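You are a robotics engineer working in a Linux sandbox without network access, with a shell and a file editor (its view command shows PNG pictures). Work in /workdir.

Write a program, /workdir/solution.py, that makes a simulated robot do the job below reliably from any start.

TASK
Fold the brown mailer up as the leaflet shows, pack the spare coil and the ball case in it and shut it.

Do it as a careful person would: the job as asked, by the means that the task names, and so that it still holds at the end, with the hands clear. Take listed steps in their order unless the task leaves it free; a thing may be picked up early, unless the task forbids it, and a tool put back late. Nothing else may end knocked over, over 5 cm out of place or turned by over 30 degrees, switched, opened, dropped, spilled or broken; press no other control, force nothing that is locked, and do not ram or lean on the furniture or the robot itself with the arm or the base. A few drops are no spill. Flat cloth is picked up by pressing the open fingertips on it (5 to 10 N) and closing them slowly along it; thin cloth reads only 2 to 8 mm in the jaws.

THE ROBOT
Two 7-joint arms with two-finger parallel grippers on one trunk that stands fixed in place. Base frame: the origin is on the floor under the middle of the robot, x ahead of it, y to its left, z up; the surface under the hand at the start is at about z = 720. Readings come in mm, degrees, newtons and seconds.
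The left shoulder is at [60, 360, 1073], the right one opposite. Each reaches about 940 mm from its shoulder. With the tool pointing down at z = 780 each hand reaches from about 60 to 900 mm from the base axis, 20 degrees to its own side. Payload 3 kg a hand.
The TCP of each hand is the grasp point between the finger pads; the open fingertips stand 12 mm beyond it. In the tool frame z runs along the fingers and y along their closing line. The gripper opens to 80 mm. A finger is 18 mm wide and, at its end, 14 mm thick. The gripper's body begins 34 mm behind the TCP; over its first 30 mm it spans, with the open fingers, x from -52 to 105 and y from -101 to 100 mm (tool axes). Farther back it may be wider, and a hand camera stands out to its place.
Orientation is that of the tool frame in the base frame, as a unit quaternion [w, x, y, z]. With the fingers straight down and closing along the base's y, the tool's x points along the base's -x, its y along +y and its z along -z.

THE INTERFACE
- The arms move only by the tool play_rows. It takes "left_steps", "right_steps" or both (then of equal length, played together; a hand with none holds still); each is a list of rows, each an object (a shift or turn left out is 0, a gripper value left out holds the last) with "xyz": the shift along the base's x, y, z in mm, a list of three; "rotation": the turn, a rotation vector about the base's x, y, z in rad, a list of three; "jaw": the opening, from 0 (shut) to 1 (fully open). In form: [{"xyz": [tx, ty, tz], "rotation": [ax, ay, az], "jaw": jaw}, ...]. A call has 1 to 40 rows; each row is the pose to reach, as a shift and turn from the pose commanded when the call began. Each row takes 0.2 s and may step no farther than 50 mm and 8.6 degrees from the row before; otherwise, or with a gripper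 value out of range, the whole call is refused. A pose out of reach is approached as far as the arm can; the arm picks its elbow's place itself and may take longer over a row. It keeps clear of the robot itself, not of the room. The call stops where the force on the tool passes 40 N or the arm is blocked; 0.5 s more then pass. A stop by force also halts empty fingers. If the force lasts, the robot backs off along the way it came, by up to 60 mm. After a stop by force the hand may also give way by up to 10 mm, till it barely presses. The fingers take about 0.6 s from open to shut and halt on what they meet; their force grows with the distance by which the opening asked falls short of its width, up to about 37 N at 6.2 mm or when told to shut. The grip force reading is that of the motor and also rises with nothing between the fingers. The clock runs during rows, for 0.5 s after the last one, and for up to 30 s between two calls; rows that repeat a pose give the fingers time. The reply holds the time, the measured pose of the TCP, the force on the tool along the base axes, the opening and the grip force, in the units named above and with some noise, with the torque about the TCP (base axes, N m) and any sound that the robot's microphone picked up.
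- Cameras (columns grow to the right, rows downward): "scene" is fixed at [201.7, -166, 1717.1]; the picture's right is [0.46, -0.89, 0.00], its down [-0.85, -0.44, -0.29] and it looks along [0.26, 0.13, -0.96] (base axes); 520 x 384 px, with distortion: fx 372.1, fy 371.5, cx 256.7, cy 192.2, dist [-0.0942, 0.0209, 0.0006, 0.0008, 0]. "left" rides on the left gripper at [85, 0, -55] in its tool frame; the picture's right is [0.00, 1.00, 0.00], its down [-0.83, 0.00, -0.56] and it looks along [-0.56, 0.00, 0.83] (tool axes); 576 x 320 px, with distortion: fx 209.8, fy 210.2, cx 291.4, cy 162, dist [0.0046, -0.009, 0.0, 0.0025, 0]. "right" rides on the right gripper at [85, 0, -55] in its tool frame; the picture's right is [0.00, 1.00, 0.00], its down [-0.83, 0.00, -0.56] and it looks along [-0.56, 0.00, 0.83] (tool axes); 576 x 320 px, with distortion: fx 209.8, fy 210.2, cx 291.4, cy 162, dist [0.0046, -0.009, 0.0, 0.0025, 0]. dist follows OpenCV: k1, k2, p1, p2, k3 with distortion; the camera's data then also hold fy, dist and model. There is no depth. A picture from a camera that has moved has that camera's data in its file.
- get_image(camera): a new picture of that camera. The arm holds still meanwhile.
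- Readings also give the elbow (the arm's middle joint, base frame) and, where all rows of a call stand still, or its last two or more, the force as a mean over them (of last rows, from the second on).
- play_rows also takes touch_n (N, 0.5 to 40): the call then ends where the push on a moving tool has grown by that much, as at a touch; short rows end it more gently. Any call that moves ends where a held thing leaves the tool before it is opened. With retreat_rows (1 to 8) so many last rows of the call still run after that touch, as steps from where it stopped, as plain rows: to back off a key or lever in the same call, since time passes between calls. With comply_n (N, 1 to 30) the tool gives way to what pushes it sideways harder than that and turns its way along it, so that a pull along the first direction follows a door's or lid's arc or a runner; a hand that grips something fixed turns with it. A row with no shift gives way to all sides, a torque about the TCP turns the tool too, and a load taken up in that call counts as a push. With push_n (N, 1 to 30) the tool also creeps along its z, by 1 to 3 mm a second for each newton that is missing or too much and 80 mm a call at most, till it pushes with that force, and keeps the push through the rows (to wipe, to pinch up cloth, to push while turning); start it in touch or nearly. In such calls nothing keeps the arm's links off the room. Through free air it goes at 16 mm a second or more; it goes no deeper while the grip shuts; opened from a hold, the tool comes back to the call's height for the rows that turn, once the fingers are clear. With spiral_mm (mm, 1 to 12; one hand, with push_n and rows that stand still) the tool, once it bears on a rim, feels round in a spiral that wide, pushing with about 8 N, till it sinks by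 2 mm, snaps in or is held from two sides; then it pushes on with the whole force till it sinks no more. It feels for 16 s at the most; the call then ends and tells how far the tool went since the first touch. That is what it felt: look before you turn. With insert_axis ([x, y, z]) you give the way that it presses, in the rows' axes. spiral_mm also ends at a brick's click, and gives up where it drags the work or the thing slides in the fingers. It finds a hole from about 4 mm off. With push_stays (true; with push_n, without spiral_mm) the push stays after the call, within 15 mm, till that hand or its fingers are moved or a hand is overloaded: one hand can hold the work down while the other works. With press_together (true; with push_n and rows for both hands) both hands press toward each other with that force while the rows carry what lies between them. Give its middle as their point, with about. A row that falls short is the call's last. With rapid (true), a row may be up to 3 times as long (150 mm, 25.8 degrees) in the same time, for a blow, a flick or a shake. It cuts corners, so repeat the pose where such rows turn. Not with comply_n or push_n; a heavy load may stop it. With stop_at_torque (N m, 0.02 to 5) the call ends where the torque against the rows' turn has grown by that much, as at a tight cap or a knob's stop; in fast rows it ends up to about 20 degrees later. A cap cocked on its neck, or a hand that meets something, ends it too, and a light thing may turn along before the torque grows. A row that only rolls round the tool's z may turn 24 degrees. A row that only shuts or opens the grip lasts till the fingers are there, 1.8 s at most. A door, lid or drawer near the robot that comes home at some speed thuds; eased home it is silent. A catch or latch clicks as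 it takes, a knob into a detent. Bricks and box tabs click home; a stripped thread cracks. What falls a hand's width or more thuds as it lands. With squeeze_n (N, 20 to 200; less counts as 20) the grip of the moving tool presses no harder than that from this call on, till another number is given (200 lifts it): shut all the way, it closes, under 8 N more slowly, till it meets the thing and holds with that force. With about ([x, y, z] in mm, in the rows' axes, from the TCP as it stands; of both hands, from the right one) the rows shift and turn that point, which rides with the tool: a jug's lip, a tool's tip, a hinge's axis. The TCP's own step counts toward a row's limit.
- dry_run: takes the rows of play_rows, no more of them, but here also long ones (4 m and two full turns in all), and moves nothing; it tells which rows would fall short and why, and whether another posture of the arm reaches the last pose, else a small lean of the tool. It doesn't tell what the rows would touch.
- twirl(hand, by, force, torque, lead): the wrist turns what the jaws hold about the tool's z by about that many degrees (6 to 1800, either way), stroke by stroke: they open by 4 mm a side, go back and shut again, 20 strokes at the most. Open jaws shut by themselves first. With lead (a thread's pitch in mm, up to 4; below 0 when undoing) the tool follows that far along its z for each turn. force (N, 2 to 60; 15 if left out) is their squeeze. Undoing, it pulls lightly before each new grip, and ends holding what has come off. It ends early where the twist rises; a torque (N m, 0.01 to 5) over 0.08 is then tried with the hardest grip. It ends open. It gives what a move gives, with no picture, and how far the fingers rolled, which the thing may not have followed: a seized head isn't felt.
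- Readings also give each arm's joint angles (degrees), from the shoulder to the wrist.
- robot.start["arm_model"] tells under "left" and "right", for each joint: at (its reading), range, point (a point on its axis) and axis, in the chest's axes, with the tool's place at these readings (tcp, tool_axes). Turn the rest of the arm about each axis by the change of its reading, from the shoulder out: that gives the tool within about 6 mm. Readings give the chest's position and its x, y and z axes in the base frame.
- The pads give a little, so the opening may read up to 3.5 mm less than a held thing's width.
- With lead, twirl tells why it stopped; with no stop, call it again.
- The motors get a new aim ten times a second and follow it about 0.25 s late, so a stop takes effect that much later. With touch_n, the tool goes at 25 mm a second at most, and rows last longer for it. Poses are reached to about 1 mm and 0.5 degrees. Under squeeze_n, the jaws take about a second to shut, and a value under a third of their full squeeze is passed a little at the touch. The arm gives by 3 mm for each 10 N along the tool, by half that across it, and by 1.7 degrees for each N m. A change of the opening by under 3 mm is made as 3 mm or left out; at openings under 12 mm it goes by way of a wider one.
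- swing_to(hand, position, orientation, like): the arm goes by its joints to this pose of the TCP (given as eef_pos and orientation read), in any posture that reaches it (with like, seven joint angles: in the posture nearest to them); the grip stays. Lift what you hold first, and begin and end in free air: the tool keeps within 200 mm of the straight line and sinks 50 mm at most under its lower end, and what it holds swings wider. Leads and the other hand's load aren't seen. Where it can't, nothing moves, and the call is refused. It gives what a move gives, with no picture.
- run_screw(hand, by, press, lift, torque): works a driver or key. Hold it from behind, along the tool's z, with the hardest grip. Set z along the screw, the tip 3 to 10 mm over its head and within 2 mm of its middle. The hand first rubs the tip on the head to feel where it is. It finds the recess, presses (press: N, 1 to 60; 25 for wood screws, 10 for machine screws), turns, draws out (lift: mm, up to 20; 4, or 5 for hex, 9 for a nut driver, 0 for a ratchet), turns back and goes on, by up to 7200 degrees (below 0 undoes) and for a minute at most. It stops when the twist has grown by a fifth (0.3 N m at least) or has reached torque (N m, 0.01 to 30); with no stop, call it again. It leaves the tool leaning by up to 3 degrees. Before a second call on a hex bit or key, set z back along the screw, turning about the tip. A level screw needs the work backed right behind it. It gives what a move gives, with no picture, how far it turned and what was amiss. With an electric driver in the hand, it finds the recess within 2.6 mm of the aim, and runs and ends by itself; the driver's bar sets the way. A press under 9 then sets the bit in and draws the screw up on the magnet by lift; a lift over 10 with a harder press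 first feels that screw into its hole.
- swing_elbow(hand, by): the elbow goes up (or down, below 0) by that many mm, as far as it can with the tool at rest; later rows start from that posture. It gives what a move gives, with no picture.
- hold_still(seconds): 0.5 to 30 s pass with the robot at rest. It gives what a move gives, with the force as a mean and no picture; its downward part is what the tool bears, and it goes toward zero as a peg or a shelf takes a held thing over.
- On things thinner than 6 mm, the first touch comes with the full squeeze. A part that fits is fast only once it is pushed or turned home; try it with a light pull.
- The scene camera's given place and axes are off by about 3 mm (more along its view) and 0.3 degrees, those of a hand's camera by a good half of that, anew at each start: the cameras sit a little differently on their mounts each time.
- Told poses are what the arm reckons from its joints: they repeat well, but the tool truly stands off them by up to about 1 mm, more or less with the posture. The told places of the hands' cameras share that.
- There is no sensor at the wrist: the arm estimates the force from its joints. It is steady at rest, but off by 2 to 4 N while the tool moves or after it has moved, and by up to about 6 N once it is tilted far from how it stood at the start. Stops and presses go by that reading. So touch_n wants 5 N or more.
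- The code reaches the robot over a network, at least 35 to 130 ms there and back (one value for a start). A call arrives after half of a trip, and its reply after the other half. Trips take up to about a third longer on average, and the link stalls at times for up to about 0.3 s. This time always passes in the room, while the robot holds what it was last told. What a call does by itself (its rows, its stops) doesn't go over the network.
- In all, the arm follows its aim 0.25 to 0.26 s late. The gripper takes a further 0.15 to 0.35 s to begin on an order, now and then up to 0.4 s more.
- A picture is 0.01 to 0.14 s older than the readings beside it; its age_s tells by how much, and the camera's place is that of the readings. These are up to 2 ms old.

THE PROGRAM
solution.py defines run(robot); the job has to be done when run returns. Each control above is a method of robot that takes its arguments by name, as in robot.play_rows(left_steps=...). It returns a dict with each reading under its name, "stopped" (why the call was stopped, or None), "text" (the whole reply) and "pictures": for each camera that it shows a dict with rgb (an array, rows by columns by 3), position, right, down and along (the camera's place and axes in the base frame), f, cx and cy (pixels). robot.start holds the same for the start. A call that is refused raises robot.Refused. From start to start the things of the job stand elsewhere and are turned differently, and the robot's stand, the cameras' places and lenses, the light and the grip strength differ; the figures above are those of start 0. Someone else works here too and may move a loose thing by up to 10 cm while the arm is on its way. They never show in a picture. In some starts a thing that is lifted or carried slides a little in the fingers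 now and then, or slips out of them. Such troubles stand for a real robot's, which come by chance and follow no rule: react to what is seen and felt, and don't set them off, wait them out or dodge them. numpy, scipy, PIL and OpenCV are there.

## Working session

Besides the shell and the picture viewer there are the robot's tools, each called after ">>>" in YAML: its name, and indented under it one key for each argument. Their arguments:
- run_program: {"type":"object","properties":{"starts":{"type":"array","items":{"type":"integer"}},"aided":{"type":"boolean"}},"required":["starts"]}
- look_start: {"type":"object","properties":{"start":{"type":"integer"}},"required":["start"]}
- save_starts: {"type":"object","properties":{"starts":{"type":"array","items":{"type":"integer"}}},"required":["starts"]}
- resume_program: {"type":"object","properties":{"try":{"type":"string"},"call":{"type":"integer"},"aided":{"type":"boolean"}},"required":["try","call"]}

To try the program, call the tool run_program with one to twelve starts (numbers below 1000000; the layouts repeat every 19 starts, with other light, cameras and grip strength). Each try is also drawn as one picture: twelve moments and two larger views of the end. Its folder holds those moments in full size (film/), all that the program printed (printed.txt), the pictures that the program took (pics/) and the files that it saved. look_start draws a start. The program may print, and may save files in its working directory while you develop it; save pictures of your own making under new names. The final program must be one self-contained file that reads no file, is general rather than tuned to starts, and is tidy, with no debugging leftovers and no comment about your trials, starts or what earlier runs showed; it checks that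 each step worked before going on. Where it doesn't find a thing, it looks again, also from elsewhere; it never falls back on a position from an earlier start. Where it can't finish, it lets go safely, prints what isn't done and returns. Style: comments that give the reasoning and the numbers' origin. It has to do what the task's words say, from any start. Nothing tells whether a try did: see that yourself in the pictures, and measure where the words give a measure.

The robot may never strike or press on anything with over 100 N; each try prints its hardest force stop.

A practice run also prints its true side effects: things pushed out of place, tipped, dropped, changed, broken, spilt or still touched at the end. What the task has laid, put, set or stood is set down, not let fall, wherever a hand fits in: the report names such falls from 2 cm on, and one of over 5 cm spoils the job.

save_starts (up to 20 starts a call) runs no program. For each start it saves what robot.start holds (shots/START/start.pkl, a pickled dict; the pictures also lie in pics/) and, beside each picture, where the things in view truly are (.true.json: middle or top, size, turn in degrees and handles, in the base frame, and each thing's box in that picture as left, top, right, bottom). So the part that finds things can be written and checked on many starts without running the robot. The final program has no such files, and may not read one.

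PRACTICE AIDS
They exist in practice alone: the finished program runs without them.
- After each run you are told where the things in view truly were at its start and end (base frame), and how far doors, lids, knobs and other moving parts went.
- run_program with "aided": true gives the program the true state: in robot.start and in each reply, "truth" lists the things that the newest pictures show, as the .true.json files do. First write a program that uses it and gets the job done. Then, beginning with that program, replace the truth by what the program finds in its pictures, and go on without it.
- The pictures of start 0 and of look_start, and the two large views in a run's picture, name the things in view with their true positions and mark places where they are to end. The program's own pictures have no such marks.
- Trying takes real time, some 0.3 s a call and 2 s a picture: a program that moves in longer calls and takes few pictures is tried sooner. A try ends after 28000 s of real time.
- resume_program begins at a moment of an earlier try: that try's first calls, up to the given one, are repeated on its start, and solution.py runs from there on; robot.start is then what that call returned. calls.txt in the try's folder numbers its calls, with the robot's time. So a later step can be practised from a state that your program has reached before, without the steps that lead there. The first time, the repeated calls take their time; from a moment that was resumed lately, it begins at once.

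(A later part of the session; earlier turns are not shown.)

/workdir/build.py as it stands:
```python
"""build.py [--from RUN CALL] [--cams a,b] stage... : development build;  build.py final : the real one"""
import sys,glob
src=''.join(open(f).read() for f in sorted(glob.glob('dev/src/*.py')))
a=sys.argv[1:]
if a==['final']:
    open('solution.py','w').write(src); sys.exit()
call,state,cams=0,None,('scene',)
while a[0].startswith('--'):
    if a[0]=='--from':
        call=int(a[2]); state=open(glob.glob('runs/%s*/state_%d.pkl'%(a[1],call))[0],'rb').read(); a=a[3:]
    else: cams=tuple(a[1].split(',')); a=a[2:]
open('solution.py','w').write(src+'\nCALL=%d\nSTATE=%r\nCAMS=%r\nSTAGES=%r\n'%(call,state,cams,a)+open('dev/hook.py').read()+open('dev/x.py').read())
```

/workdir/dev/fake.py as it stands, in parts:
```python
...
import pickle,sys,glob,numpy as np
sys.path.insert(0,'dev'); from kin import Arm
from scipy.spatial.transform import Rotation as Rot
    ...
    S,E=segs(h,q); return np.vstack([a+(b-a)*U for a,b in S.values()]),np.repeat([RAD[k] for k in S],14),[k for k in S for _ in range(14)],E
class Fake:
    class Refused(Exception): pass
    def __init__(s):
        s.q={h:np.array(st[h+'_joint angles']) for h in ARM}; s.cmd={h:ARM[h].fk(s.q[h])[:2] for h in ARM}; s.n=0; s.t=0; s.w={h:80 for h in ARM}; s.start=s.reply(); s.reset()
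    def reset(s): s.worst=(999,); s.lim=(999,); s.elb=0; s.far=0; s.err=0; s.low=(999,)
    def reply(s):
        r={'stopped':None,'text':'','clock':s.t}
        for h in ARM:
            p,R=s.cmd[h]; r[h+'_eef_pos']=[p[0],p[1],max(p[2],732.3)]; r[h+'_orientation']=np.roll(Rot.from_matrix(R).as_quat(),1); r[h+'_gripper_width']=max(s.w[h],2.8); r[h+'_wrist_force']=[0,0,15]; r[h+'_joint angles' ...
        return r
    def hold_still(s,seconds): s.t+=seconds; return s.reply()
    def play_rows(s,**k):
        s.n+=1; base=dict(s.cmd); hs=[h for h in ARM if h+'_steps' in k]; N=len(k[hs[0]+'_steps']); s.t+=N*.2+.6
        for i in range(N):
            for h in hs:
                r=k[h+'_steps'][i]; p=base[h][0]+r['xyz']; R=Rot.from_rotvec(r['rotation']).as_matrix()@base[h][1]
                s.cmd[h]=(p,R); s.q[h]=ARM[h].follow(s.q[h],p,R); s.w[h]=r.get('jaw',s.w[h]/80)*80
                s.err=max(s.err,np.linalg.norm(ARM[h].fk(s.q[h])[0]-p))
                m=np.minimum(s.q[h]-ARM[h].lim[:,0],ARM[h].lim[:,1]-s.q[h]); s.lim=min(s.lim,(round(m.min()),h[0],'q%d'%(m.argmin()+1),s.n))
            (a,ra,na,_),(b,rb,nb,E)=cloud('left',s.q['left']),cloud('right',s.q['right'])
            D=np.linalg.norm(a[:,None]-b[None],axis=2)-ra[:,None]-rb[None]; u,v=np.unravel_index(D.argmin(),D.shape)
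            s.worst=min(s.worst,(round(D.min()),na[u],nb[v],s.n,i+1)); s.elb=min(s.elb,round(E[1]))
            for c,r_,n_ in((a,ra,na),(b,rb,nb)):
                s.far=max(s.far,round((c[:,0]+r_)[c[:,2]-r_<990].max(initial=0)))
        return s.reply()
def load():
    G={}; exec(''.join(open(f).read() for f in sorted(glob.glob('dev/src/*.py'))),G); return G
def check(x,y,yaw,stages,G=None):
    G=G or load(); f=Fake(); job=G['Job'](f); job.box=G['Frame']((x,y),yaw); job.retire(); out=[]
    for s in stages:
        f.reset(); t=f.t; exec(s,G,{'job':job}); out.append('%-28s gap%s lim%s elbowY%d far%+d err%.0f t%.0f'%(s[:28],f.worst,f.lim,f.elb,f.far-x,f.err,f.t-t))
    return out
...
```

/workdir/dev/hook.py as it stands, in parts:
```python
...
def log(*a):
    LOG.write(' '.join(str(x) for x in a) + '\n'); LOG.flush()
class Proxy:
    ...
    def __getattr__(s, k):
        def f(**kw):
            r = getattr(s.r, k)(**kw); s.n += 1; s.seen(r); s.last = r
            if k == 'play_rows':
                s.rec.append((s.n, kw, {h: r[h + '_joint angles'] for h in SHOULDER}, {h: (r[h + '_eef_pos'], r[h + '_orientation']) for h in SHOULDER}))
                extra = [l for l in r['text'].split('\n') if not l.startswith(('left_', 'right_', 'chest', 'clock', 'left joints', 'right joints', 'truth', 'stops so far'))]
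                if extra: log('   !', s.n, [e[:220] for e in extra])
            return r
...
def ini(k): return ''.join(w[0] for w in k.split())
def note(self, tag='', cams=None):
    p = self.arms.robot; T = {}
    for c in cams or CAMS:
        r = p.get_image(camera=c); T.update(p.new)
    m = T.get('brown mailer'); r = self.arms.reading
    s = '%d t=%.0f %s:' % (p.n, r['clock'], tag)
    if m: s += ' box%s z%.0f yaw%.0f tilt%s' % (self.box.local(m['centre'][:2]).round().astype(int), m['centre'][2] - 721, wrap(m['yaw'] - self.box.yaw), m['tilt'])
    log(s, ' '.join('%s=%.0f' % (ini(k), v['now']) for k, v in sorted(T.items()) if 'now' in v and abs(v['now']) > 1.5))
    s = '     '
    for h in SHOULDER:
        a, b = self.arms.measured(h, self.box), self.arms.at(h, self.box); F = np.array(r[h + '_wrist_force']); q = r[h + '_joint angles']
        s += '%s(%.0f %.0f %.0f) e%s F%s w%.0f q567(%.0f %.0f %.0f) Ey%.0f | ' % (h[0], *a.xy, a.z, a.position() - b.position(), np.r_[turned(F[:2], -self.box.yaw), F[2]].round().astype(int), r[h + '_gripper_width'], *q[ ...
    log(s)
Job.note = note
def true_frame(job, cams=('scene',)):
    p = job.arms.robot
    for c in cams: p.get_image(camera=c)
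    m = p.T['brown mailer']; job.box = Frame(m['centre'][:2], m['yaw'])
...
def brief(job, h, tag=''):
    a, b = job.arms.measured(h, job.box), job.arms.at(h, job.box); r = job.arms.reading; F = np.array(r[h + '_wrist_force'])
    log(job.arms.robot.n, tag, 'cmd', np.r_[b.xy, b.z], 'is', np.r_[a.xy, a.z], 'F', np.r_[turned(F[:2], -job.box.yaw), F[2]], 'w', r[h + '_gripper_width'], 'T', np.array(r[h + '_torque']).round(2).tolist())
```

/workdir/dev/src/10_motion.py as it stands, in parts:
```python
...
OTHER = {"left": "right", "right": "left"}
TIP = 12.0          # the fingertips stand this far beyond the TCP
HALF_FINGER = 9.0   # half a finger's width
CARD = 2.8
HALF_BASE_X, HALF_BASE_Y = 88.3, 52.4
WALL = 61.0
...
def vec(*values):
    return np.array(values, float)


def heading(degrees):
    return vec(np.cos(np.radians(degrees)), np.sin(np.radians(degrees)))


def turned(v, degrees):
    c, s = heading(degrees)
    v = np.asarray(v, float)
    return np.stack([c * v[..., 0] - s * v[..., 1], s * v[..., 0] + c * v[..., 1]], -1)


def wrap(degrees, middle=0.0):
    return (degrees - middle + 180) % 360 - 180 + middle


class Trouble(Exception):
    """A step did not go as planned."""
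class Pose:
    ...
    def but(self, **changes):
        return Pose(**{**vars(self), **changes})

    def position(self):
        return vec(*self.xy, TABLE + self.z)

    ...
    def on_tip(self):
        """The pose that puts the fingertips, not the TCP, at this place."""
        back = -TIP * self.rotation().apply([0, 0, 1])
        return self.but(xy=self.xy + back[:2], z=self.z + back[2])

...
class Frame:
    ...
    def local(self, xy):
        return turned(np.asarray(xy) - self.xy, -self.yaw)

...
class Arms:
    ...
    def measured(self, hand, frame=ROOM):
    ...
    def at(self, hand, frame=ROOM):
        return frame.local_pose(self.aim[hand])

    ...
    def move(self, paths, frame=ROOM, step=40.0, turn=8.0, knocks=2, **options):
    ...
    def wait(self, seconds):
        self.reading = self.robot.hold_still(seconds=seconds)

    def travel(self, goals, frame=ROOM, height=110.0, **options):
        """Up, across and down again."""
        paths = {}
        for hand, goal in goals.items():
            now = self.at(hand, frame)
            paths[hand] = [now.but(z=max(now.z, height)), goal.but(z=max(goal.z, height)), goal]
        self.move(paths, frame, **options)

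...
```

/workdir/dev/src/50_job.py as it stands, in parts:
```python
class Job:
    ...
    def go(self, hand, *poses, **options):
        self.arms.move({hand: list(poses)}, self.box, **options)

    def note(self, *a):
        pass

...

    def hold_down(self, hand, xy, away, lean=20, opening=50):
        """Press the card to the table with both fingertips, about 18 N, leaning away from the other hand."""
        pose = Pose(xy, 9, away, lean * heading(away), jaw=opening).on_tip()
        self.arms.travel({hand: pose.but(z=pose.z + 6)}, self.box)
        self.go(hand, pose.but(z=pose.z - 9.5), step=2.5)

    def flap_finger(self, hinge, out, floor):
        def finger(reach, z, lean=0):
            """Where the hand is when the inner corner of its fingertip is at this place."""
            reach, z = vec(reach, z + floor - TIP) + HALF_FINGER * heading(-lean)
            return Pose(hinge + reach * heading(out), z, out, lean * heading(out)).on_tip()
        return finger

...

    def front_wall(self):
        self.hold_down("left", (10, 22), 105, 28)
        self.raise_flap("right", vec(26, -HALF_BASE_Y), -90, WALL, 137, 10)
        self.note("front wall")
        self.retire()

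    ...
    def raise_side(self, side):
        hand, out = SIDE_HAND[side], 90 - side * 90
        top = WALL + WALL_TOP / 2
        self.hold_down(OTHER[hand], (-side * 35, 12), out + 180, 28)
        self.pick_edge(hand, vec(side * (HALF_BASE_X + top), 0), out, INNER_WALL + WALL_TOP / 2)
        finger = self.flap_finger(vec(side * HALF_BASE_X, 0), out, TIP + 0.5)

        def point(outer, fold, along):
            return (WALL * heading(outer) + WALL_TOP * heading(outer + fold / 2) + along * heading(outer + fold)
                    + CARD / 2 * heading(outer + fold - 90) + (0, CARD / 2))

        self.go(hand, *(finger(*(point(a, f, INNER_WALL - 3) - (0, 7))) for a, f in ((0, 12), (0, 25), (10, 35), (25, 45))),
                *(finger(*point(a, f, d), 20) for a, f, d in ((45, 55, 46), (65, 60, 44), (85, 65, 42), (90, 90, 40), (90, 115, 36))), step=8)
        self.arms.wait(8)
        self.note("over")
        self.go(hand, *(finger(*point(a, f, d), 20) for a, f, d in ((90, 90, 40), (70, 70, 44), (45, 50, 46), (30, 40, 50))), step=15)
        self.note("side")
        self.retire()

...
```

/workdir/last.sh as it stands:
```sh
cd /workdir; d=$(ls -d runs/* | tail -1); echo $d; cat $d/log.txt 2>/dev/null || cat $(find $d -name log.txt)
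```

>>> resume_program:
  try: "028_start7"
  call: 1
  aided: true

```text
start 7: the program ran to its end; ended at 30 s after 26 calls; force stops 0; side effects: spares is still touched; picture: runs/032_start7/film.png
truly, at the start (base frame, mm): brown mailer middle [521.0, 25.0, 721.0], turned -95.0 degrees; spare coil middle [614.0, 223.0, 729.0], turned -171.0 degrees; brown mailer inside top [525.0, 25.0, 723.0], turned -95.0 degrees; ball case middle [662.0, -241.0, 729.0], turned -132.0 degrees; brown mailer left wall top middle [535.0, 177.0, 721.0], turned to 0.0 degrees (shut 90.0, open 0.0); brown mailer left inner wall middle [538.0, 210.0, 721.0], turned to 0.0 degrees (shut 90.0, open 0.0); brown mailer left outer wall middle [532.0, 144.0, 721.0], turned to -0.0 degrees (shut 90.0, open 0.0); brown mailer left back ear middle [612.0, 125.0, 721.0], turned to 0.0 degrees (shut 90.0, open 0.0); brown mailer left front ear middle [450.0, 140.0, 721.0], turned to -0.0 degrees (shut 90.0, open 0.0); brown mailer left lid wing middle [694.0, 109.0, 721.0], turned to 0.0 degrees (shut 90.0, open 0.0); brown mailer right inner wall middle [504.0, -160.0, 721.0], turned to 0.0 degrees (shut 90.0, open 0.0); brown mailer right wall top middle [507.0, -127.0, 721.0], turned to 0.0 degrees (shut 90.0, open 0.0); brown mailer back wall middle [604.0, 18.0, 721.0], turned to -0.0 degrees (shut 90.0, open 0.0); brown mailer right outer wall middle [510.0, -93.0, 721.0], turned to -0.0 degrees (shut 90.0, open 0.0); brown mailer front wall middle [439.0, 33.0, 721.0], turned to 0.0 degrees (shut 90.0, open 0.0); brown mailer right back ear middle [592.0, -90.0, 721.0], turned to 0.0 degrees (shut 90.0, open 0.0)
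truly, at the end (base frame, mm): brown mailer middle [522.0, 24.0, 721.0], turned -95.0 degrees; spare coil middle [614.0, 223.0, 729.0], turned -171.0 degrees; brown mailer inside top [526.0, 24.0, 723.0], turned -95.0 degrees; ball case middle [662.0, -241.0, 729.0], turned -132.0 degrees; brown mailer back wall middle [605.0, 17.0, 721.0], turned to 0.0 degrees (shut 90.0, open 0.0); brown mailer front wall middle [440.0, 32.0, 722.0], turned to -0.0 degrees (shut 90.0, open 0.0); brown mailer right front ear middle [431.0, -76.0, 722.0], turned to 0.0 degrees (shut 90.0, open 0.0); brown mailer right back ear middle [594.0, -91.0, 722.0], turned to 0.0 degrees (shut 90.0, open 0.0); brown mailer right outer wall middle [512.0, -94.0, 722.0], turned to 0.0 degrees (shut 90.0, open 0.0); brown mailer left back ear middle [613.0, 124.0, 722.0], turned to 0.0 degrees (shut 90.0, open 0.0); brown mailer lid middle [686.0, 9.0, 722.0], turned to -0.0 degrees (shut 90.0, open 0.0); brown mailer left outer wall middle [533.0, 143.0, 722.0], turned to 0.0 degrees (shut 90.0, open 0.0); brown mailer left front ear middle [451.0, 139.0, 722.0], turned to 0.0 degrees (shut 90.0, open 0.0); brown mailer right wall top middle [509.0, -128.0, 722.0], turned to -0.0 degrees (shut 90.0, open 0.0); brown mailer right lid wing middle [677.0, -90.0, 722.0], turned to 0.0 degrees (shut 90.0, open 0.0); brown mailer left lid wing middle [695.0, 108.0, 722.0], turned to -0.0 degrees (shut 90.0, open 0.0)
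truly, parts that move: brown mailer left wall top turns from 90 (shut) to 0 (open) degrees: 0 at the start, 0 to 0 on the way, -0 at the end; brown mailer left inner wall turns from 90 (shut) to 0 (open) degrees: 0 at the start, 0 to 0 on the way, 0 at the end; brown mailer left outer wall turns from 90 (shut) to 0 (open) degrees: -0 at the start, -0 to -0 on the way, 0 at the end; brown mailer left back ear turns from 90 (shut) to 0 (open) degrees: 0 at the start, 0 to 0 on the way, 0 at the end; brown mailer left front ear turns from 90 (shut) to 0 (open) degrees: -0 at the start, -0 to -0 on the way, 0 at the end; brown mailer left lid wing turns from 90 (shut) to 0 (open) degrees: 0 at the start, 0 to 0 on the way, -0 at the end; brown mailer right inner wall turns from 90 (shut) to 0 (open) degrees: 0 at the start, 0 to 0 on the way, 0 at the end; brown mailer right wall top turns from 90 (shut) to 0 (open) degrees: 0 at the start, 0 to 0 on the way, -0 at the end
```

```bash
cd /workdir && ./last.sh
```

```text
runs/032_start7
6 floor cmd [  26.  -108.2   13.3] is [  25.6 -108.9   16.1] F [ 0.2 -2.1  7.4] w 30.4 T [-0.03, 0.19, 0.09]
8 1.0 cmd [  26.  -101.2   16.1] is [  25.4 -101.2   16.4] F [-0.6 -1.4  0.8] w 30.4 T [-0.11, 0.1, -0.19]
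9 -0.5 cmd [ 26.  -99.7  16.1] is [ 25.9 -99.8  16.6] F [-0.4 -1.9  0.6] w 30.4 T [-0.11, -0.01, -0.19]
10 -2.0 cmd [ 26.  -98.2  16.1] is [ 25.6 -99.2  16.4] F [-0.6 -3.5  3.1] w 30.7 T [-0.11, 0.03, -0.14]
11 -3.5 cmd [ 26.  -96.7  16.1] is [ 25.5 -98.4  16.1] F [ 0.1 -5.7  2.2] w 31.3 T [-0.07, 0.01, -0.04]
11  cmd [ 8.5 40.4 10.1] is [ 9.3 41.5 18.1] F [-1.8 -4.9 19.3] w 49.9 T [0.32, -0.14, -0.01]
13 a4 front wall=-0.0 box[1. 1.] cmd [ 26.  -96.1  20. ] is [ 25.6 -96.3  20.7] F [-1.  -1.4 -0.3] w 30.4 T [-0.32, 0.04, -0.05]
15 a12 front wall=-0.0 box[1. 1.] cmd [ 26.  -95.   27.9] is [ 25.7 -95.1  27.8] F [-1.4 -0.6 -1.3] w 30.4 T [-0.31, 0.1, -0.12]
17 a18 front wall=-0.0 box[1. 1.] cmd [ 26.  -93.4  33.7] is [ 25.7 -93.8  34.1] F [-0.5 -0.4 -0.6] w 30.4 T [-0.13, 0.13, -0.21]
19 a24 front wall=-0.0 box[1. 1.] cmd [ 26.  -91.3  39.3] is [ 26.  -92.   39.1] F [-1.2 -1.7 -0.1] w 30.4 T [-0.15, -0.01, -0.28]
21 a32 front wall=-0.0 box[1. 1.] cmd [ 26.  -87.6  46.3] is [ 25.5 -88.3  46.3] F [-0.8 -0.6 -0.4] w 30.4 T [-0.12, 0.03, -0.17]
23 a40 front wall=-0.0 box[1. 1.] cmd [ 26.  -82.9  52.7] is [ 26.  -83.6  52.7] F [-1.5 -0.7  0.2] w 30.4 T [-0.23, -0.01, -0.12]
25 front wall=-0.0 box[1. 1.] cmd [ 26.  -82.9  52.7] is [ 26.1 -83.3  52.8] F [-1.6 -0.8  0.2] w 30.4 T [-0.23, -0.02, -0.12]
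27 front wall=-0.0 box[1. 1.] cmd [  26.  -110.2   54.3] is [  26.  -110.4   54.5] F [-0.5  0.1  0.2] w 30.4 T [-0.15, 0.06, -0.1]
== call 27 after x2(job,4,("left",(10,35),105,28))
```

```bash
cd /workdir && cat > dev/x.py <<'E'
def ang(job,name,cam='right'):
    p=job.arms.robot; p.get_image(camera=cam); m=p.T['brown mailer']
    return '%s=%s box%s'%(name,p.new.get(name,{}).get('now'),job.box.local(m['centre'][:2]).round())
def x1(job,pre,hold):
    true_frame(job,('left',))
    job.hold_down(*hold)
    hand,hinge,out,length='right',vec(26,-HALF_BASE_Y),-90,WALL
    finger = job.flap_finger(hinge, out, 12.3)
    job.arms.travel({hand: finger(length + 8, 5).but(jaw=0)}, job.box,height=40)
    job.go(hand,finger(length+5,0.6),step=2)
    for r in (-2,-5,-7,-pre):
        job.go(hand,finger(length+r,0.6),step=1); brief(job,hand,r)
    brief(job,'left')
    for a in (2,4,7,12,18,24,30,36):
        job.go(hand,finger(*((length-pre)*heading(a)+(0,.6)))); brief(job,hand,'a%d %s'%(a,ang(job,'front wall')))
    job.go(hand,finger(*((length+5)*heading(36)))); log(ang(job,'front wall'))
    job.arms.wait(3); log(ang(job,'front wall'))
E
python3 build.py --from 028 1 --cams scene,left 'x1(job,9,("left",(10,22),105,28))'
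```

```text
(no output)
```

>>> resume_program:
  try: "028_start7"
  call: 1
  aided: true

```text
start 7: the program ran to its end; ended at 33 s after 31 calls; force stops 1, the hardest at 40 N; side effects: spares is still touched; picture: runs/033_start7/film.png
truly, at the start (base frame, mm): brown mailer middle [521.0, 25.0, 721.0], turned -95.0 degrees; spare coil middle [614.0, 223.0, 729.0], turned -171.0 degrees; brown mailer inside top [525.0, 25.0, 723.0], turned -95.0 degrees; ball case middle [662.0, -241.0, 729.0], turned -132.0 degrees; brown mailer left wall top middle [535.0, 177.0, 721.0], turned to 0.0 degrees (shut 90.0, open 0.0); brown mailer left inner wall middle [538.0, 210.0, 721.0], turned to 0.0 degrees (shut 90.0, open 0.0); brown mailer left outer wall middle [532.0, 144.0, 721.0], turned to -0.0 degrees (shut 90.0, open 0.0); brown mailer left back ear middle [612.0, 125.0, 721.0], turned to 0.0 degrees (shut 90.0, open 0.0); brown mailer left front ear middle [450.0, 140.0, 721.0], turned to -0.0 degrees (shut 90.0, open 0.0); brown mailer left lid wing middle [694.0, 109.0, 721.0], turned to 0.0 degrees (shut 90.0, open 0.0); brown mailer right inner wall middle [504.0, -160.0, 721.0], turned to 0.0 degrees (shut 90.0, open 0.0); brown mailer right wall top middle [507.0, -127.0, 721.0], turned to 0.0 degrees (shut 90.0, open 0.0); brown mailer back wall middle [604.0, 18.0, 721.0], turned to -0.0 degrees (shut 90.0, open 0.0); brown mailer right outer wall middle [510.0, -93.0, 721.0], turned to -0.0 degrees (shut 90.0, open 0.0); brown mailer front wall middle [439.0, 33.0, 721.0], turned to 0.0 degrees (shut 90.0, open 0.0); brown mailer right back ear middle [592.0, -90.0, 721.0], turned to 0.0 degrees (shut 90.0, open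 0.0)
truly, at the end (base frame, mm): brown mailer middle [527.0, 24.0, 721.0], turned -95.0 degrees; spare coil middle [615.0, 223.0, 729.0], turned -171.0 degrees; brown mailer inside top [531.0, 23.0, 723.0], turned -95.0 degrees; ball case middle [662.0, -241.0, 729.0], turned -132.0 degrees; brown mailer back wall middle [609.0, 17.0, 722.0], turned to 0.1 degrees (shut 90.0, open 0.0); brown mailer front wall middle [444.0, 30.0, 722.0], turned to 0.0 degrees (shut 90.0, open 0.0); brown mailer right front ear middle [436.0, -77.0, 722.0], turned to 0.0 degrees (shut 90.0, open 0.0); brown mailer right back ear middle [599.0, -91.0, 722.0], turned to 0.0 degrees (shut 90.0, open 0.0); brown mailer right outer wall middle [517.0, -95.0, 721.0], turned to 0.0 degrees (shut 90.0, open 0.0); brown mailer left back ear middle [617.0, 124.0, 722.0], turned to 0.0 degrees (shut 90.0, open 0.0); brown mailer left outer wall middle [536.0, 142.0, 722.0], turned to 0.4 degrees (shut 90.0, open 0.0); brown mailer lid middle [690.0, 10.0, 722.0], turned to -0.0 degrees (shut 90.0, open 0.0); brown mailer left front ear middle [454.0, 138.0, 722.0], turned to 0.0 degrees (shut 90.0, open 0.0); brown mailer right wall top middle [514.0, -129.0, 722.0], turned to -0.0 degrees (shut 90.0, open 0.0); brown mailer left wall top middle [539.0, 176.0, 722.0], turned to 0.1 degrees (shut 90.0, open 0.0); brown mailer right lid wing middle [682.0, -89.0, 722.0], turned to -0.0 degrees (shut 90.0, open 0.0)
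truly, parts that move: brown mailer left wall top turns from 90 (shut) to 0 (open) degrees: 0 at the start, 0 to 0.1 on the way, 0.1 at the end; brown mailer left inner wall turns from 90 (shut) to 0 (open) degrees: 0 at the start, 0 to 0 on the way, 0 at the end; brown mailer left outer wall turns from 90 (shut) to 0 (open) degrees: -0 at the start, -0 to 0.4 on the way, 0.4 at the end; brown mailer left back ear turns from 90 (shut) to 0 (open) degrees: 0 at the start, 0 to 0 on the way, 0 at the end; brown mailer left front ear turns from 90 (shut) to 0 (open) degrees: -0 at the start, -0 to -0 on the way, 0 at the end; brown mailer left lid wing turns from 90 (shut) to 0 (open) degrees: 0 at the start, 0 to 0 on the way, 0 at the end; brown mailer right inner wall turns from 90 (shut) to 0 (open) degrees: 0 at the start, 0 to 0 on the way, 0 at the end; brown mailer right wall top turns from 90 (shut) to 0 (open) degrees: 0 at the start, 0 to 0 on the way, -0 at the end
```

```bash
cd /workdir && ./last.sh
```

```text
runs/033_start7
7 -2 cmd [  26.  -120.4   12.9] is [  25.9 -121.6   13. ] F [-0.2 -3.9  0.7] w 0.0 T [-0.18, -0.12, -0.02]
8 -5 cmd [  26.  -117.4   12.9] is [  26.4 -120.3   12.7] F [-0.  -7.8  1.5] w 0.0 T [-0.22, -0.07, -0.05]
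   ! 9 ['stopped in row 2 (left hand): the force on the tool passed its limit at 40 N (the readings are from after the stop); the commanded pose is now the measured one']
11 -7 cmd [  26.  -115.4   12.9] is [  26.1 -118.6   12.5] F [ 0.3 -7.6  1.2] w 0.0 T [-0.15, -0.08, 0.13]
12 -9 cmd [  26.  -113.4   12.9] is [  26.1 -118.5   12.5] F [  2.7 -12.5   3.4] w 0.0 T [-0.14, -0.07, 0.12]
12  cmd [ 8.5 27.4 10.1] is [ 9.  30.5 18.1] F [-1.1 -0.9 17.5] w 49.9 T [0.46, -0.21, -0.38]
14 a2 front wall=0.7 box[1. 5.] cmd [  26.  -113.4   14.7] is [  26.5 -117.3   13.2] F [ 1.2 -9.2 -0.8] w 0.0 T [-0.2, 0.03, 0.13]
16 a4 front wall=2.5 box[1. 5.] cmd [  26.  -113.3   16.5] is [  26.4 -117.2   15.3] F [ 0.8 -7.9 -2.4] w 0.0 T [-0.22, 0.06, 0.04]
18 a7 front wall=4.3 box[1. 5.] cmd [  26.  -113.    19.2] is [  26.2 -117.4   16.9] F [ 0.1 -7.6 -2.1] w 0.0 T [-0.19, 0.02, -0.07]
20 a12 front wall=8.1 box[1. 5.] cmd [  26.  -112.3   23.7] is [  26.4 -116.7   21.3] F [ 0.4 -9.2 -2.5] w 0.0 T [-0.22, 0.14, -0.18]
22 a18 front wall=12.4 box[1. 5.] cmd [  26.  -110.9   29. ] is [  26.4 -115.4   26.6] F [-0.4 -8.3 -1.2] w 0.0 T [-0.09, 0.16, -0.22]
24 a24 front wall=16.0 box[0. 6.] cmd [  26.  -108.9   34.1] is [  26.4 -113.7   31.4] F [ -0.6 -10.8  -1.7] w 0.0 T [-0.21, 0.02, -0.1]
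26 a30 front wall=-0.0 box[0. 6.] cmd [  26.  -106.4   38.9] is [  25.6 -106.8   38.9] F [-0.4 -1.2  0.1] w 0.0 T [-0.15, -0.12, -0.05]
28 a36 front wall=-0.0 box[0. 6.] cmd [  26.  -103.5   43.5] is [  26.3 -103.9   43. ] F [-0.7 -1.  -0.1] w 0.0 T [-0.14, -0.15, -0.13]
front wall=0.0 box[0. 6.]
front wall=0.0 box[0. 6.]
== call 32 after x1(job,9,("left",(10,22),105,28))
```

```bash
cd /workdir && python3 - <<'E'
s=open('dev/src/50_job.py').read()
a=s.index('    def hold_down'); b=s.index('    def front_wall')
s=s[:a]+'''    def hold_down(self, hand, xy, away, lean=28, opening=50):
        """Press the card to the table with both fingertips, about 23 N, leaning away from the other hand."""
        pose = Pose(xy, 9, away, lean * heading(away), jaw=opening).on_tip()
        self.arms.travel({hand: pose.but(z=pose.z + 6)}, self.box)
        self.go(hand, pose.but(z=pose.z - 11.5), step=2)

    def flap_finger(self, hinge, out, floor):
        def finger(reach, z, lean=0):
            """Where the hand is when the inner corner of its fingertip is at this place."""
            reach, z = vec(reach, z + floor - TIP) + HALF_FINGER * heading(-lean)
            return Pose(hinge + reach * heading(out), z, out, lean * heading(out)).on_tip()
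        return finger

    def pick_edge(self, hand, hinge, out, length):
        """Lift the free edge of a flap that lies flat, by the friction of a shut finger, and get below it."""
        holder = OTHER[hand]
        hold = self.arms.at(holder, self.box)
        finger = self.flap_finger(hinge, out, TIP)
        self.arms.travel({hand: finger(length + 8, 5).but(jaw=0)}, self.box)
        self.go(hand, finger(length + 8, -1.5), step=0.8)
        floor = self.arms.measured(hand).z
        finger = self.flap_finger(hinge, out, floor)
        self.go(hand, finger(length + 8, 2), finger(length + 5, 0.7), step=3)
        reach = length - 2
        for _ in range(5):
            self.go(hand, finger(reach, 0.7), step=1.5)
            lag = (self.arms.measured(hand, self.box).xy - self.arms.at(hand, self.box).xy) @ heading(out)
            if lag > 1.3:
                break
            reach -= 2
        else:
            raise Trouble("the flap's edge is not where it was seen")
        self.note("lag %.1f reach %.1f floor %.1f" % (lag, reach + lag - length, floor))
        finger = self.flap_finger(hinge + (reach + lag - length) * heading(out), out, floor)
        self.arms.move({hand: [finger(length - 7, 0.7)], holder: [hold.but(xy=hold.xy + 3 * heading(out))]}, self.box, step=0.8)
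        self.note("loaded")
        rise = np.degrees(np.arcsin(30 / length))
        self.go(hand, *(finger(*((length - 7) * heading(a) + (0, 2))) for a in np.linspace(0, rise, 8)))
        self.note("up")
        self.arms.wait(5)
        self.note("lift")
        self.go(hand, finger(*((length - 5) * heading(rise * 0.7))), finger(*((length - 2) * heading(rise / 2))), step=4)
        self.arms.move({hand: [finger(*((length + 7) * heading(rise / 2)))], holder: [hold]}, self.box, step=3)
        self.note("set")
        self.go(hand, finger(length + 7, 4, 8), finger(length - 4, 4, 8), step=4)
        return finger

    def raise_flap(self, hand, hinge, out, length, angle, seconds, lean=20):
        finger = self.pick_edge(hand, hinge, out, length)

        def behind(degrees):
            tilt = min(lean, 4 + degrees / 3)
            if degrees + tilt < 85:
                return finger(*((length - 4) * heading(degrees) - 8 * heading(90 - tilt)), tilt)
            radius = np.interp(degrees, (90, angle), (length - 11, length - 18))
            return finger(*(radius * heading(degrees) + CARD / 2 * heading(degrees - 90) + (0, CARD / 2)), tilt)

        self.go(hand, *map(behind, np.linspace(18, angle, 14)), step=7)
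        self.arms.wait(seconds)
        self.note("over")
        self.go(hand, behind(100), behind(80), finger(length / 2 + 5, length - 8, lean), step=8)

'''+s[b:]
s=s.replace('''        finger = self.flap_finger(vec(side * HALF_BASE_X, 0), out, TIP + 0.5)
''','''        finger = self.flap_finger(vec(side * HALF_BASE_X, 0), out, TIP + 0.5)
''').replace('for a, f in ((0, 12), (0, 25)','for a, f in ((0, 18), (0, 28)')
open('dev/src/50_job.py','w').write(s)
s=open('dev/hook.py').read()
s=s.replace("""        s += '%s(%.0f %.0f %.0f) e%s F%s w%.0f q567(%.0f %.0f %.0f) Ey%.0f | ' % (h[0], *a.xy, a.z, a.position() - b.position(), np.r_[turned(F[:2], -self.box.yaw), F[2]].round().astype(int), r[h + '_gripper_width'], *q[4:], r[h + '_elbow'][1])
    log(s)""","""        s += '%s(%.0f %.0f %.0f) e(%.0f %.0f %.0f) F(%.0f %.0f %.0f) w%.0f | ' % (h[0], *a.xy, a.z, *(a.position() - b.position()), *turned(F[:2], -self.box.yaw), F[2], r[h + '_gripper_width'])
    log(s.replace('-0 ','0 ').replace('-0)','0)'))""").replace("""    log(s, ' '.join('%s=%.0f' % (ini(k), v['now']) for k, v in sorted(T.items()) if 'now' in v and abs(v['now']) > 1.5))
    s = '     '""","""    s += ' ' + ' '.join('%s=%.0f' % (ini(k), v['now']) for k, v in sorted(T.items()) if 'now' in v and abs(v['now']) > 1.5) + ' || '""").replace("""' box%s z%.0f yaw%.0f tilt%s' % (self.box.local(m['centre'][:2]).round().astype(int), m['centre'][2] - 721, wrap(m['yaw'] - self.box.yaw), m['tilt'])""","""' box(%.0f %.0f %.0f)%s' % (*self.box.local(m['centre'][:2]), wrap(m['yaw'] - self.box.yaw), ' z%.0f tilt%s' % (m['centre'][2] - 721, m['tilt']) if m['tilt'] or m['centre'][2] > 722.5 else '')""").replace("[e[:220] for e in extra]","[e.split(' (the readings')[0][:200] for e in extra]")
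open('dev/hook.py','w').write(s)
E
python3 build.py --from 028 1 --cams scene,left,right 'job.front_wall()' 'true_frame(job,("left",))' 'job.front_ear()' 'true_frame(job,("left",))' 'job.raise_side(-1)' 'true_frame(job,("left",))' 'job.hold_down("right",(125,0),0,28)' 'job.roll_side(-1)'
```

```text
(no output)
```

>>> resume_program:
  try: "028_start7"
  call: 1
  aided: true

```text
start 7: the program ran to its end; ended at 102 s after 64 calls; force stops 3, the hardest at 40 N; side effects: spares front is still touched; picture: runs/034_start7/film.png
truly, at the start (base frame, mm): brown mailer middle [521.0, 25.0, 721.0], turned -95.0 degrees; spare coil middle [614.0, 223.0, 729.0], turned -171.0 degrees; brown mailer inside top [525.0, 25.0, 723.0], turned -95.0 degrees; ball case middle [662.0, -241.0, 729.0], turned -132.0 degrees; brown mailer left wall top middle [535.0, 177.0, 721.0], turned to 0.0 degrees (shut 90.0, open 0.0); brown mailer left inner wall middle [538.0, 210.0, 721.0], turned to 0.0 degrees (shut 90.0, open 0.0); brown mailer left outer wall middle [532.0, 144.0, 721.0], turned to -0.0 degrees (shut 90.0, open 0.0); brown mailer left back ear middle [612.0, 125.0, 721.0], turned to 0.0 degrees (shut 90.0, open 0.0); brown mailer left front ear middle [450.0, 140.0, 721.0], turned to -0.0 degrees (shut 90.0, open 0.0); brown mailer left lid wing middle [694.0, 109.0, 721.0], turned to 0.0 degrees (shut 90.0, open 0.0); brown mailer right inner wall middle [504.0, -160.0, 721.0], turned to 0.0 degrees (shut 90.0, open 0.0); brown mailer right wall top middle [507.0, -127.0, 721.0], turned to 0.0 degrees (shut 90.0, open 0.0); brown mailer back wall middle [604.0, 18.0, 721.0], turned to -0.0 degrees (shut 90.0, open 0.0); brown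 mailer right outer wall middle [510.0, -93.0, 721.0], turned to -0.0 degrees (shut 90.0, open 0.0); brown mailer front wall middle [439.0, 33.0, 721.0], turned to 0.0 degrees (shut 90.0, open 0.0); brown mailer right back ear middle [592.0, -90.0, 721.0], turned to 0.0 degrees (shut 90.0, open 0.0)
truly, at the end (base frame, mm): brown mailer middle [532.0, 28.0, 722.0], turned -95.0 degrees; spare coil middle [620.0, 224.0, 729.0], turned -173.0 degrees; brown mailer inside top [536.0, 28.0, 723.0], turned -95.0 degrees; brown mailer front wall middle [470.0, 33.0, 750.0], turned to 70.0 degrees (shut 90.0, open 0.0); brown mailer right outer wall middle [523.0, -91.0, 722.0], turned to 0.6 degrees (shut 90.0, open 0.0); brown mailer right front ear middle [461.0, -75.0, 749.0], turned to 0.0 degrees (shut 90.0, open 0.0); brown mailer back wall middle [615.0, 21.0, 722.0], turned to -0.4 degrees (shut 90.0, open 0.0); brown mailer right back ear middle [605.0, -86.0, 722.0], turned to 0.2 degrees (shut 90.0, open 0.0); brown mailer right wall top middle [520.0, -124.0, 722.0], turned to -0.0 degrees (shut 90.0, open 0.0); brown mailer left front ear middle [498.0, 120.0, 757.0], turned to 79.7 degrees (shut 90.0, open 0.0); brown mailer right inner wall middle [517.0, -157.0, 723.0], turned to -0.0 degrees (shut 90.0, open 0.0); brown mailer left outer wall middle [542.0, 147.0, 722.0], turned to 0.3 degrees (shut 90.0, open 0.0); brown mailer lid middle [696.0, 15.0, 722.0], turned to 0.3 degrees (shut 90.0, open 0.0); brown mailer right lid wing middle [688.0, -84.0, 722.0], turned to 0.1 degrees (shut 90.0, open 0.0); brown mailer left back ear middle [622.0, 129.0, 722.0], turned to 0.0 degrees (shut 90.0, open 0.0); brown mailer left inner wall middle [547.0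, 214.0, 722.0], turned to -0.1 degrees (shut 90.0, open 0.0)
truly, parts that move: brown mailer left wall top turns from 90 (shut) to 0 (open) degrees: 0 at the start, 0 to 0 on the way, -0 at the end; brown mailer left inner wall turns from 90 (shut) to 0 (open) degrees: 0 at the start, -0.1 to 0 on the way, -0.1 at the end; brown mailer left outer wall turns from 90 (shut) to 0 (open) degrees: -0 at the start, -0 to 0.3 on the way, 0.3 at the end; brown mailer left back ear turns from 90 (shut) to 0 (open) degrees: 0 at the start, 0 to 0 on the way, 0 at the end; brown mailer left front ear turns from 90 (shut) to 0 (open) degrees: -0 at the start, -0 to 134.5 on the way, 79.7 at the end; brown mailer left lid wing turns from 90 (shut) to 0 (open) degrees: 0 at the start, 0 to 0 on the way, 0 at the end; brown mailer right inner wall turns from 90 (shut) to 0 (open) degrees: 0 at the start, 0 to 0 on the way, -0 at the end; brown mailer right wall top turns from 90 (shut) to 0 (open) degrees: 0 at the start, 0 to 0 on the way, -0 at the end
```

```bash
cd /workdir && ./last.sh
```

```text
runs/034_start7
10 t=18 lag 1.5 reach -0.5 floor 12.4: box(0 1 0)  || l(9 28 18) e(1 1 10) F(-3 -7 25) w50 | r(26 -122 13) e(0 -1 0) F(0 -4 -1) w0 | 
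14 t=20 loaded: box(0 3 0)  || l(9 30 18) e(1 5 10) F(0 4 19) w50 | r(26 -120 13) e(0 -5 0) F(2 -13 2) w0 | 
18 t=23 up: box(1 3 0) fw=26 || l(9 30 18) e(1 6 10) F(0 5 19) w50 | r(26 -113 40) e(0 -5 0) F(2 -14 0) w0 | 
22 t=29 lift: box(0 3 0) fw=26 || l(9 30 18) e(0 6 10) F(0 5 19) w50 | r(26 -113 40) e(0 -5 0) F(1 -13 0) w0 | 
27 t=32 set: box(0 3 0) fw=12 || l(9 31 18) e(0 3 10) F(-1 -2 22) w50 | r(26 -127 30) e(0 0 0) F(-1 1 0) w0 | 
33 t=51 over: box(1 4 0) fw=132 || l(9 31 18) e(1 4 10) F(-1 0 21) w50 | r(25 -34 42) e(-1 0 2) F(-1 -2 3) w0 | 
37 t=54 front wall: box(1 4 0) fw=78 || l(9 31 18) e(1 4 10) F(0 0 21) w50 | r(26 -99 62) e(0 1 0) F(0 -1 0) w0 | 
== call 38 after job.front_wall()
== call 39 after true_frame(job,("left",))
49 t=86 over: box(-1 1 0) fw=82 lfe=134 || l(-61 -33 44) e(-2 0 2) F(-3 1 4) w5 | r(65 81 18) e(0 1 10) F(1 -6 24) w50 | 
55 t=91 front ear: box(-1 1 0) fw=78 lfe=80 || l(-85 -22 110) e(0 -1 0) F(-1 1 0) w25 | r(65 81 18) e(0 1 10) F(1 -6 23) w50 | 
== call 56 after job.front_ear()
== call 57 after true_frame(job,("left",))
   ! 58 ['stopped in row 11 (right hand): the force on the tool passed its limit at 40 N']
   ! 60 ['stopped in row 2 (right hand): the force on the tool passed its limit at 40 N']
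   ! 62 ['stopped in row 2 (right hand): the force on the tool passed its limit at 40 N']
TROUBLE stopped in row 2 (right hand): the force on the tool passed its limit at 40 N (the readings are from after the stop); the commanded pose is now the measured one
65 t=101 trouble: box(-4 6 0) fw=70 lfe=80 || l(-219 -1 190) e(0 0 0) F(1 1 -1) w25 | r(40 12 35) e(0 0 0) F(0 -1 4) w50 | 
```

```bash
cd /workdir && cat > dev/model.py <<'E'
import numpy as np
from scipy.spatial.transform import Rotation as Rot
def hinge(T,p,axis,deg):
    R=Rot.from_rotvec(np.array(axis,float)*deg,degrees=True).as_matrix(); M=np.eye(4); M[:3,:3]=R; p=np.array([*p,1.4]); M[:3,3]=p-R@p; return T@M
def panels(a):
    g=lambda k:a.get(k,0); I=np.eye(4); P={}
    def add(n,T,pts): P[n]=(T,np.array(pts,float))
    def rect(x0,x1,y0,y1): return [(x0,y0),(x1,y0),(x1,y1),(x0,y1)]
    add('base',I,rect(-88.3,88.3,-52.4,52.4))
    F=hinge(I,(0,-52.4),(-1,0,0),g('fw')); add('fw',F,rect(-85,85,-113.4,-52.4))
    B=hinge(I,(0,52.4),(1,0,0),g('bw')); add('bw',B,rect(-85,85,52.4,113.4))
    L=hinge(B,(0,113.4),(1,0,0),g('l')); add('l',L,rect(-77,77,113.4,215))
    add('tf',hinge(L,(0,215),(1,0,0),g('tf')),[(-73,215),(73,215),(73,250),(55,269),(-55,269),(-73,250)])
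    for s,c in ((-1,'l'),(1,'r')):
        ax=(0,-s,0)
        for t,T,n in ((-1,F,'fe'),(1,B,'be')):
            add(c+n,hinge(T,(s*85,0),ax,g(c+n)),[(s*x,t*y) for x,y in ((85,55),(131.5,55),(131.5,95),(113,110),(85,110))])
        add(c+'lw',hinge(L,(s*77,0),ax,g(c+'lw')),[(s*(77+x),113.4+y) for x,y in ((0,3),(15,6),(23,10),(38,25),(48,42),(53,60),(53,77),(0,97))])
        O=hinge(I,(s*88.3,0),ax,g(c+'ow')); add(c+'ow',O,rect(s*88.3,s*149.4,-52.4,52.4))
        W=hinge(O,(s*149.4,0),ax,g(c+'wt')); add(c+'wt',W,rect(s*149.4,s*156,-52.4,52.4))
        add(c+'iw',hinge(W,(s*156,0),ax,g(c+'iw')),rect(s*156,s*214,-48.5,48.5))
    return P
def cloud(a,step=4):
    import cv2
    out={}
    for n,(T,p) in panels(a).items():
        lo,hi=p.min(0),p.max(0); G=np.stack(np.meshgrid(np.arange(lo[0],hi[0],step),np.arange(lo[1],hi[1],step)),-1).reshape(-1,2)
        G=[q for q in G if cv2.pointPolygonTest(p.astype('f4'),tuple(map(float,q)),False)>=0]
        for u,v in zip(p,np.roll(p,1,0)): G+=list(np.linspace(u,v,int(np.linalg.norm(u-v)/2)+2))
        G=np.array(G); out[n]=(np.c_[G,np.full(len(G),1.4),np.ones(len(G))]@T.T)[:,:3]
    return out
def boxes(w):
    h=w/2
    return {'palm':((-22,22),(-100,100),(-50,-34)),'body':((-31,31),(-101,101),(-100,-50)),'dark':((-54,-20),(-15,15),(-87,-42)),'cam':((20,109),(-22,22),(-86,-48)),
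            'wrist':((-50,50),(-50,50),(-200,-100)),'f1':((-9,9),(h,h+14),(-5,12)),'f2':((-9,9),(-h-14,-h),(-5,12)),'u1':((-10,10),(h+4,h+26),(-34,-5)),'u2':((-10,10),(-h-26,-h-4),(-34,-5))}
def gaps(p,R,w,C):
    """p,R: tool in mailer frame (z from table)"""
    out={}
    for b,B in boxes(w).items():
        B=np.array(B,float); c,e=B.mean(1),(B[:,1]-B[:,0])/2
        corners=np.array(np.meshgrid(*B)).reshape(3,-1).T@R.T+p
        if b[0] not in 'f': out[b,'table']=corners[:,2].min()-2.8
        for n,P in C.items():
            d=np.abs((P-p)@R-c)-e; out[b,n]=(np.linalg.norm(np.maximum(d,0),axis=1)+np.minimum(d.max(1),0)).min()-1.4
    return out
E
python3 - <<'E'
s=open('/workdir/dev/fake.py').read()
s=s.replace("sys.path.insert(0,'dev'); from kin import Arm","sys.path.insert(0,'dev'); from kin import Arm; import model")
s=s.replace("s.err=0; s.low=(999,)","s.err=0; s.low={}")
s=s.replace("            (a,ra,na,_),(b,rb,nb,E)","""                if s.C:
                    Y=Rot.from_euler('z',-s.job.box.yaw,degrees=True).as_matrix()
                    for k_,v in model.gaps(Y@(p-[*s.job.box.xy,720]),Y@R,s.w[h],s.C).items():
                        k_=h[0]+':'+k_[0]+'/'+k_[1]; s.low[k_]=min(s.low.get(k_,(999,)),(round(v),s.n,i+1))
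            (a,ra,na,_),(b,rb,nb,E)""")
s=s.replace("class Fake:\n","class Fake:\n    C=None\n")
s=s.replace("f=Fake(); job=G['Job'](f);","f=Fake(); job=G['Job'](f); f.job=job; G['DRY']=True")
s=s.replace("G['DRY']=True job.box","G['DRY']=True; job.box")
s=s.replace("        f.reset(); t=f.t; exec","""        if s[0]=='@':
            a={k:float(v) for k,v in (x.split('=') for x in s[1:].split() if '=' in x)}; skip=[x[1:] for x in s[1:].split() if x[0]=='-']
            f.C={n:P for n,P in model.cloud(a).items() if P[:,2].max()>4 and n not in skip}; continue
        f.reset(); t=f.t; exec""")
s=s.replace("f.far-x,f.err,f.t-t))","f.far-x,f.err,f.t-t)+''.join('\\n     %s %s'%(k,v) for k,v in sorted(f.low.items(),key=lambda t:t[1])[:7] if v[0]<5))")
s=s.replace("G={}; exec(''.join(open(f).read() for f in sorted(glob.glob('dev/src/*.py'))),G)","G={}; exec(''.join(open(f).read() for f in sorted(glob.glob('dev/src/*.py'))).replace('if lag > 1.3:','if True:')+open('dev/x.py').read()+'\\nlog=brief=true_frame=lambda *a:0',G)")
open('/workdir/dev/fake.py','w').write(s)
E
sed -i 's/self.hold_down(OTHER\[hand\], (-side \* 35, 12), out + 180, 28)/self.hold_down(OTHER[hand], (-side * 35, 58), out + 180, 28)/; s/self.pick_edge(hand, vec(side \* (HALF_BASE_X + top), 0)/self.pick_edge(hand, vec(side * (HALF_BASE_X + top), 28)/' dev/src/50_job.py
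python3 dev/fake.py 521 25 -95 '@fw=78 lfe=80 lbe=86' 'job.raise_side(-1)' 'job.hold_down("right",(110,60),0,28)' 'job.roll_side(-1)'
```

```text
base x 521
job.raise_side(-1)           gap(37, 'hub', 'hub', 13, 38) lim(31, 'r', 'q4', 2) elbowY-327 far+158 err0 t50
     r:cam/table (-3, 3, 9)
job.hold_down("right",(110,6 gap(192, 'hub', 'hub', 16, 7) lim(31, 'r', 'q4', 16) elbowY-327 far+153 err0 t5
     r:cam/table (-3, 17, 9)
job.roll_side(-1)            gap(53, 'palm', 'hub', 28, 3) lim(31, 'r', 'q4', 29) elbowY-326 far+153 err0 t20
     l:f1/lfe (-7, 24, 1)
     l:u1/lfe (-5, 26, 1)
```

```bash
cd /workdir && python3 build.py --from 034 57 --cams scene,left 'job.raise_side(-1)' 'true_frame(job,("left",))' 'job.hold_down("right",(110,60),0,28)' 'job.roll_side(-1)'
```

```text
(no output)
```

>>> resume_program:
  try: "034_start7"
  call: 57
  aided: true

```text
start 7: the program ran to its end; ended at 182 s after 66 calls; force stops 1, the hardest at 40 N; side effects: none; picture: runs/035_start7/film.png
truly, at the start (base frame, mm): brown mailer middle [521.0, 25.0, 721.0], turned -95.0 degrees; spare coil middle [614.0, 223.0, 729.0], turned -171.0 degrees; brown mailer inside top [525.0, 25.0, 723.0], turned -95.0 degrees; ball case middle [662.0, -241.0, 729.0], turned -132.0 degrees; brown mailer left wall top middle [535.0, 177.0, 721.0], turned to 0.0 degrees (shut 90.0, open 0.0); brown mailer left inner wall middle [538.0, 210.0, 721.0], turned to 0.0 degrees (shut 90.0, open 0.0); brown mailer left outer wall middle [532.0, 144.0, 721.0], turned to -0.0 degrees (shut 90.0, open 0.0); brown mailer left back ear middle [612.0, 125.0, 721.0], turned to 0.0 degrees (shut 90.0, open 0.0); brown mailer left front ear middle [450.0, 140.0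, 721.0], turned to -0.0 degrees (shut 90.0, open 0.0); brown mailer left lid wing middle [694.0, 109.0, 721.0], turned to 0.0 degrees (shut 90.0, open 0.0); brown mailer right inner wall middle [504.0, -160.0, 721.0], turned to 0.0 degrees (shut 90.0, open 0.0); brown mailer right wall top middle [507.0, -127.0, 721.0], turned to 0.0 degrees (shut 90.0, open 0.0); brown mailer back wall middle [604.0, 18.0, 721.0], turned to -0.0 degrees (shut 90.0, open 0.0); brown mailer right outer wall middle [510.0, -93.0, 721.0], turned to -0.0 degrees (shut 90.0, open 0.0); brown mailer front wall middle [439.0, 33.0, 721.0], turned to 0.0 degrees (shut 90.0, open 0.0); brown mailer right back ear middle [592.0, -90.0, 721.0], turned to 0.0 degrees (shut 90.0, open 0.0)
truly, at the end (base frame, mm): brown mailer middle [520.0, 8.0, 722.0], turned -88.0 degrees; spare coil middle [615.0, 223.0, 729.0], turned -171.0 degrees; brown mailer inside top [524.0, 8.0, 723.0], turned -88.0 degrees; ball case middle [662.0, -241.0, 729.0], turned -132.0 degrees; brown mailer left inner wall middle [516.0, 158.0, 763.0], turned to 67.5 degrees (shut 90.0, open 0.0); brown mailer right inner wall middle [526.0, -178.0, 722.0], turned to -0.0 degrees (shut 90.0, open 0.0); brown mailer left wall top middle [516.0, 160.0, 732.0], turned to 22.7 degrees (shut 90.0, open 0.0); brown mailer right wall top middle [525.0, -145.0, 722.0], turned to 0.2 degrees (shut 90.0, open 0.0); brown mailer right front ear middle [465.0, -102.0, 750.0], turned to 0.0 degrees (shut 90.0, open 0.0); brown mailer right outer wall middle [524.0, -111.0, 722.0], turned to -0.0 degrees (shut 90.0, open 0.0); brown mailer left front ear middle [481.0, 98.0, 755.0], turned to 75.1 degrees (shut 90.0, open 0.0); brown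 mailer left outer wall middle [517.0, 127.0, 726.0], turned to 8.3 degrees (shut 90.0, open 0.0); brown mailer right back ear middle [605.0, -98.0, 722.0], turned to -0.0 degrees (shut 90.0, open 0.0); brown mailer left back ear middle [599.0, 118.0, 722.0], turned to 0.1 degrees (shut 90.0, open 0.0); brown mailer front wall middle [462.0, 6.0, 751.0], turned to 78.1 degrees (shut 90.0, open 0.0); brown mailer right lid wing middle [688.0, -87.0, 722.0], turned to 1.0 degrees (shut 90.0, open 0.0)
truly, parts that move: brown mailer left wall top turns from 90 (shut) to 0 (open) degrees: 0 at the start, 0 to 49.8 on the way, 22.7 at the end; brown mailer left inner wall turns from 90 (shut) to 0 (open) degrees: 0 at the start, 0 to 130.3 on the way, 67.5 at the end; brown mailer left outer wall turns from 90 (shut) to 0 (open) degrees: -0 at the start, -0.3 to 10 on the way, 8.3 at the end; brown mailer left back ear turns from 90 (shut) to 0 (open) degrees: 0 at the start, 0 to 0.1 on the way, 0.1 at the end; brown mailer left front ear turns from 90 (shut) to 0 (open) degrees: -0 at the start, -0 to 134.5 on the way, 75.1 at the end; brown mailer left lid wing turns from 90 (shut) to 0 (open) degrees: 0 at the start, 0 to 0.1 on the way, 0.1 at the end; brown mailer right inner wall turns from 90 (shut) to 0 (open) degrees: 0 at the start, 0 to 0 on the way, -0 at the end; brown mailer right wall top turns from 90 (shut) to 0 (open) degrees: 0 at the start, 0 to 0.2 on the way, 0.2 at the end
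```

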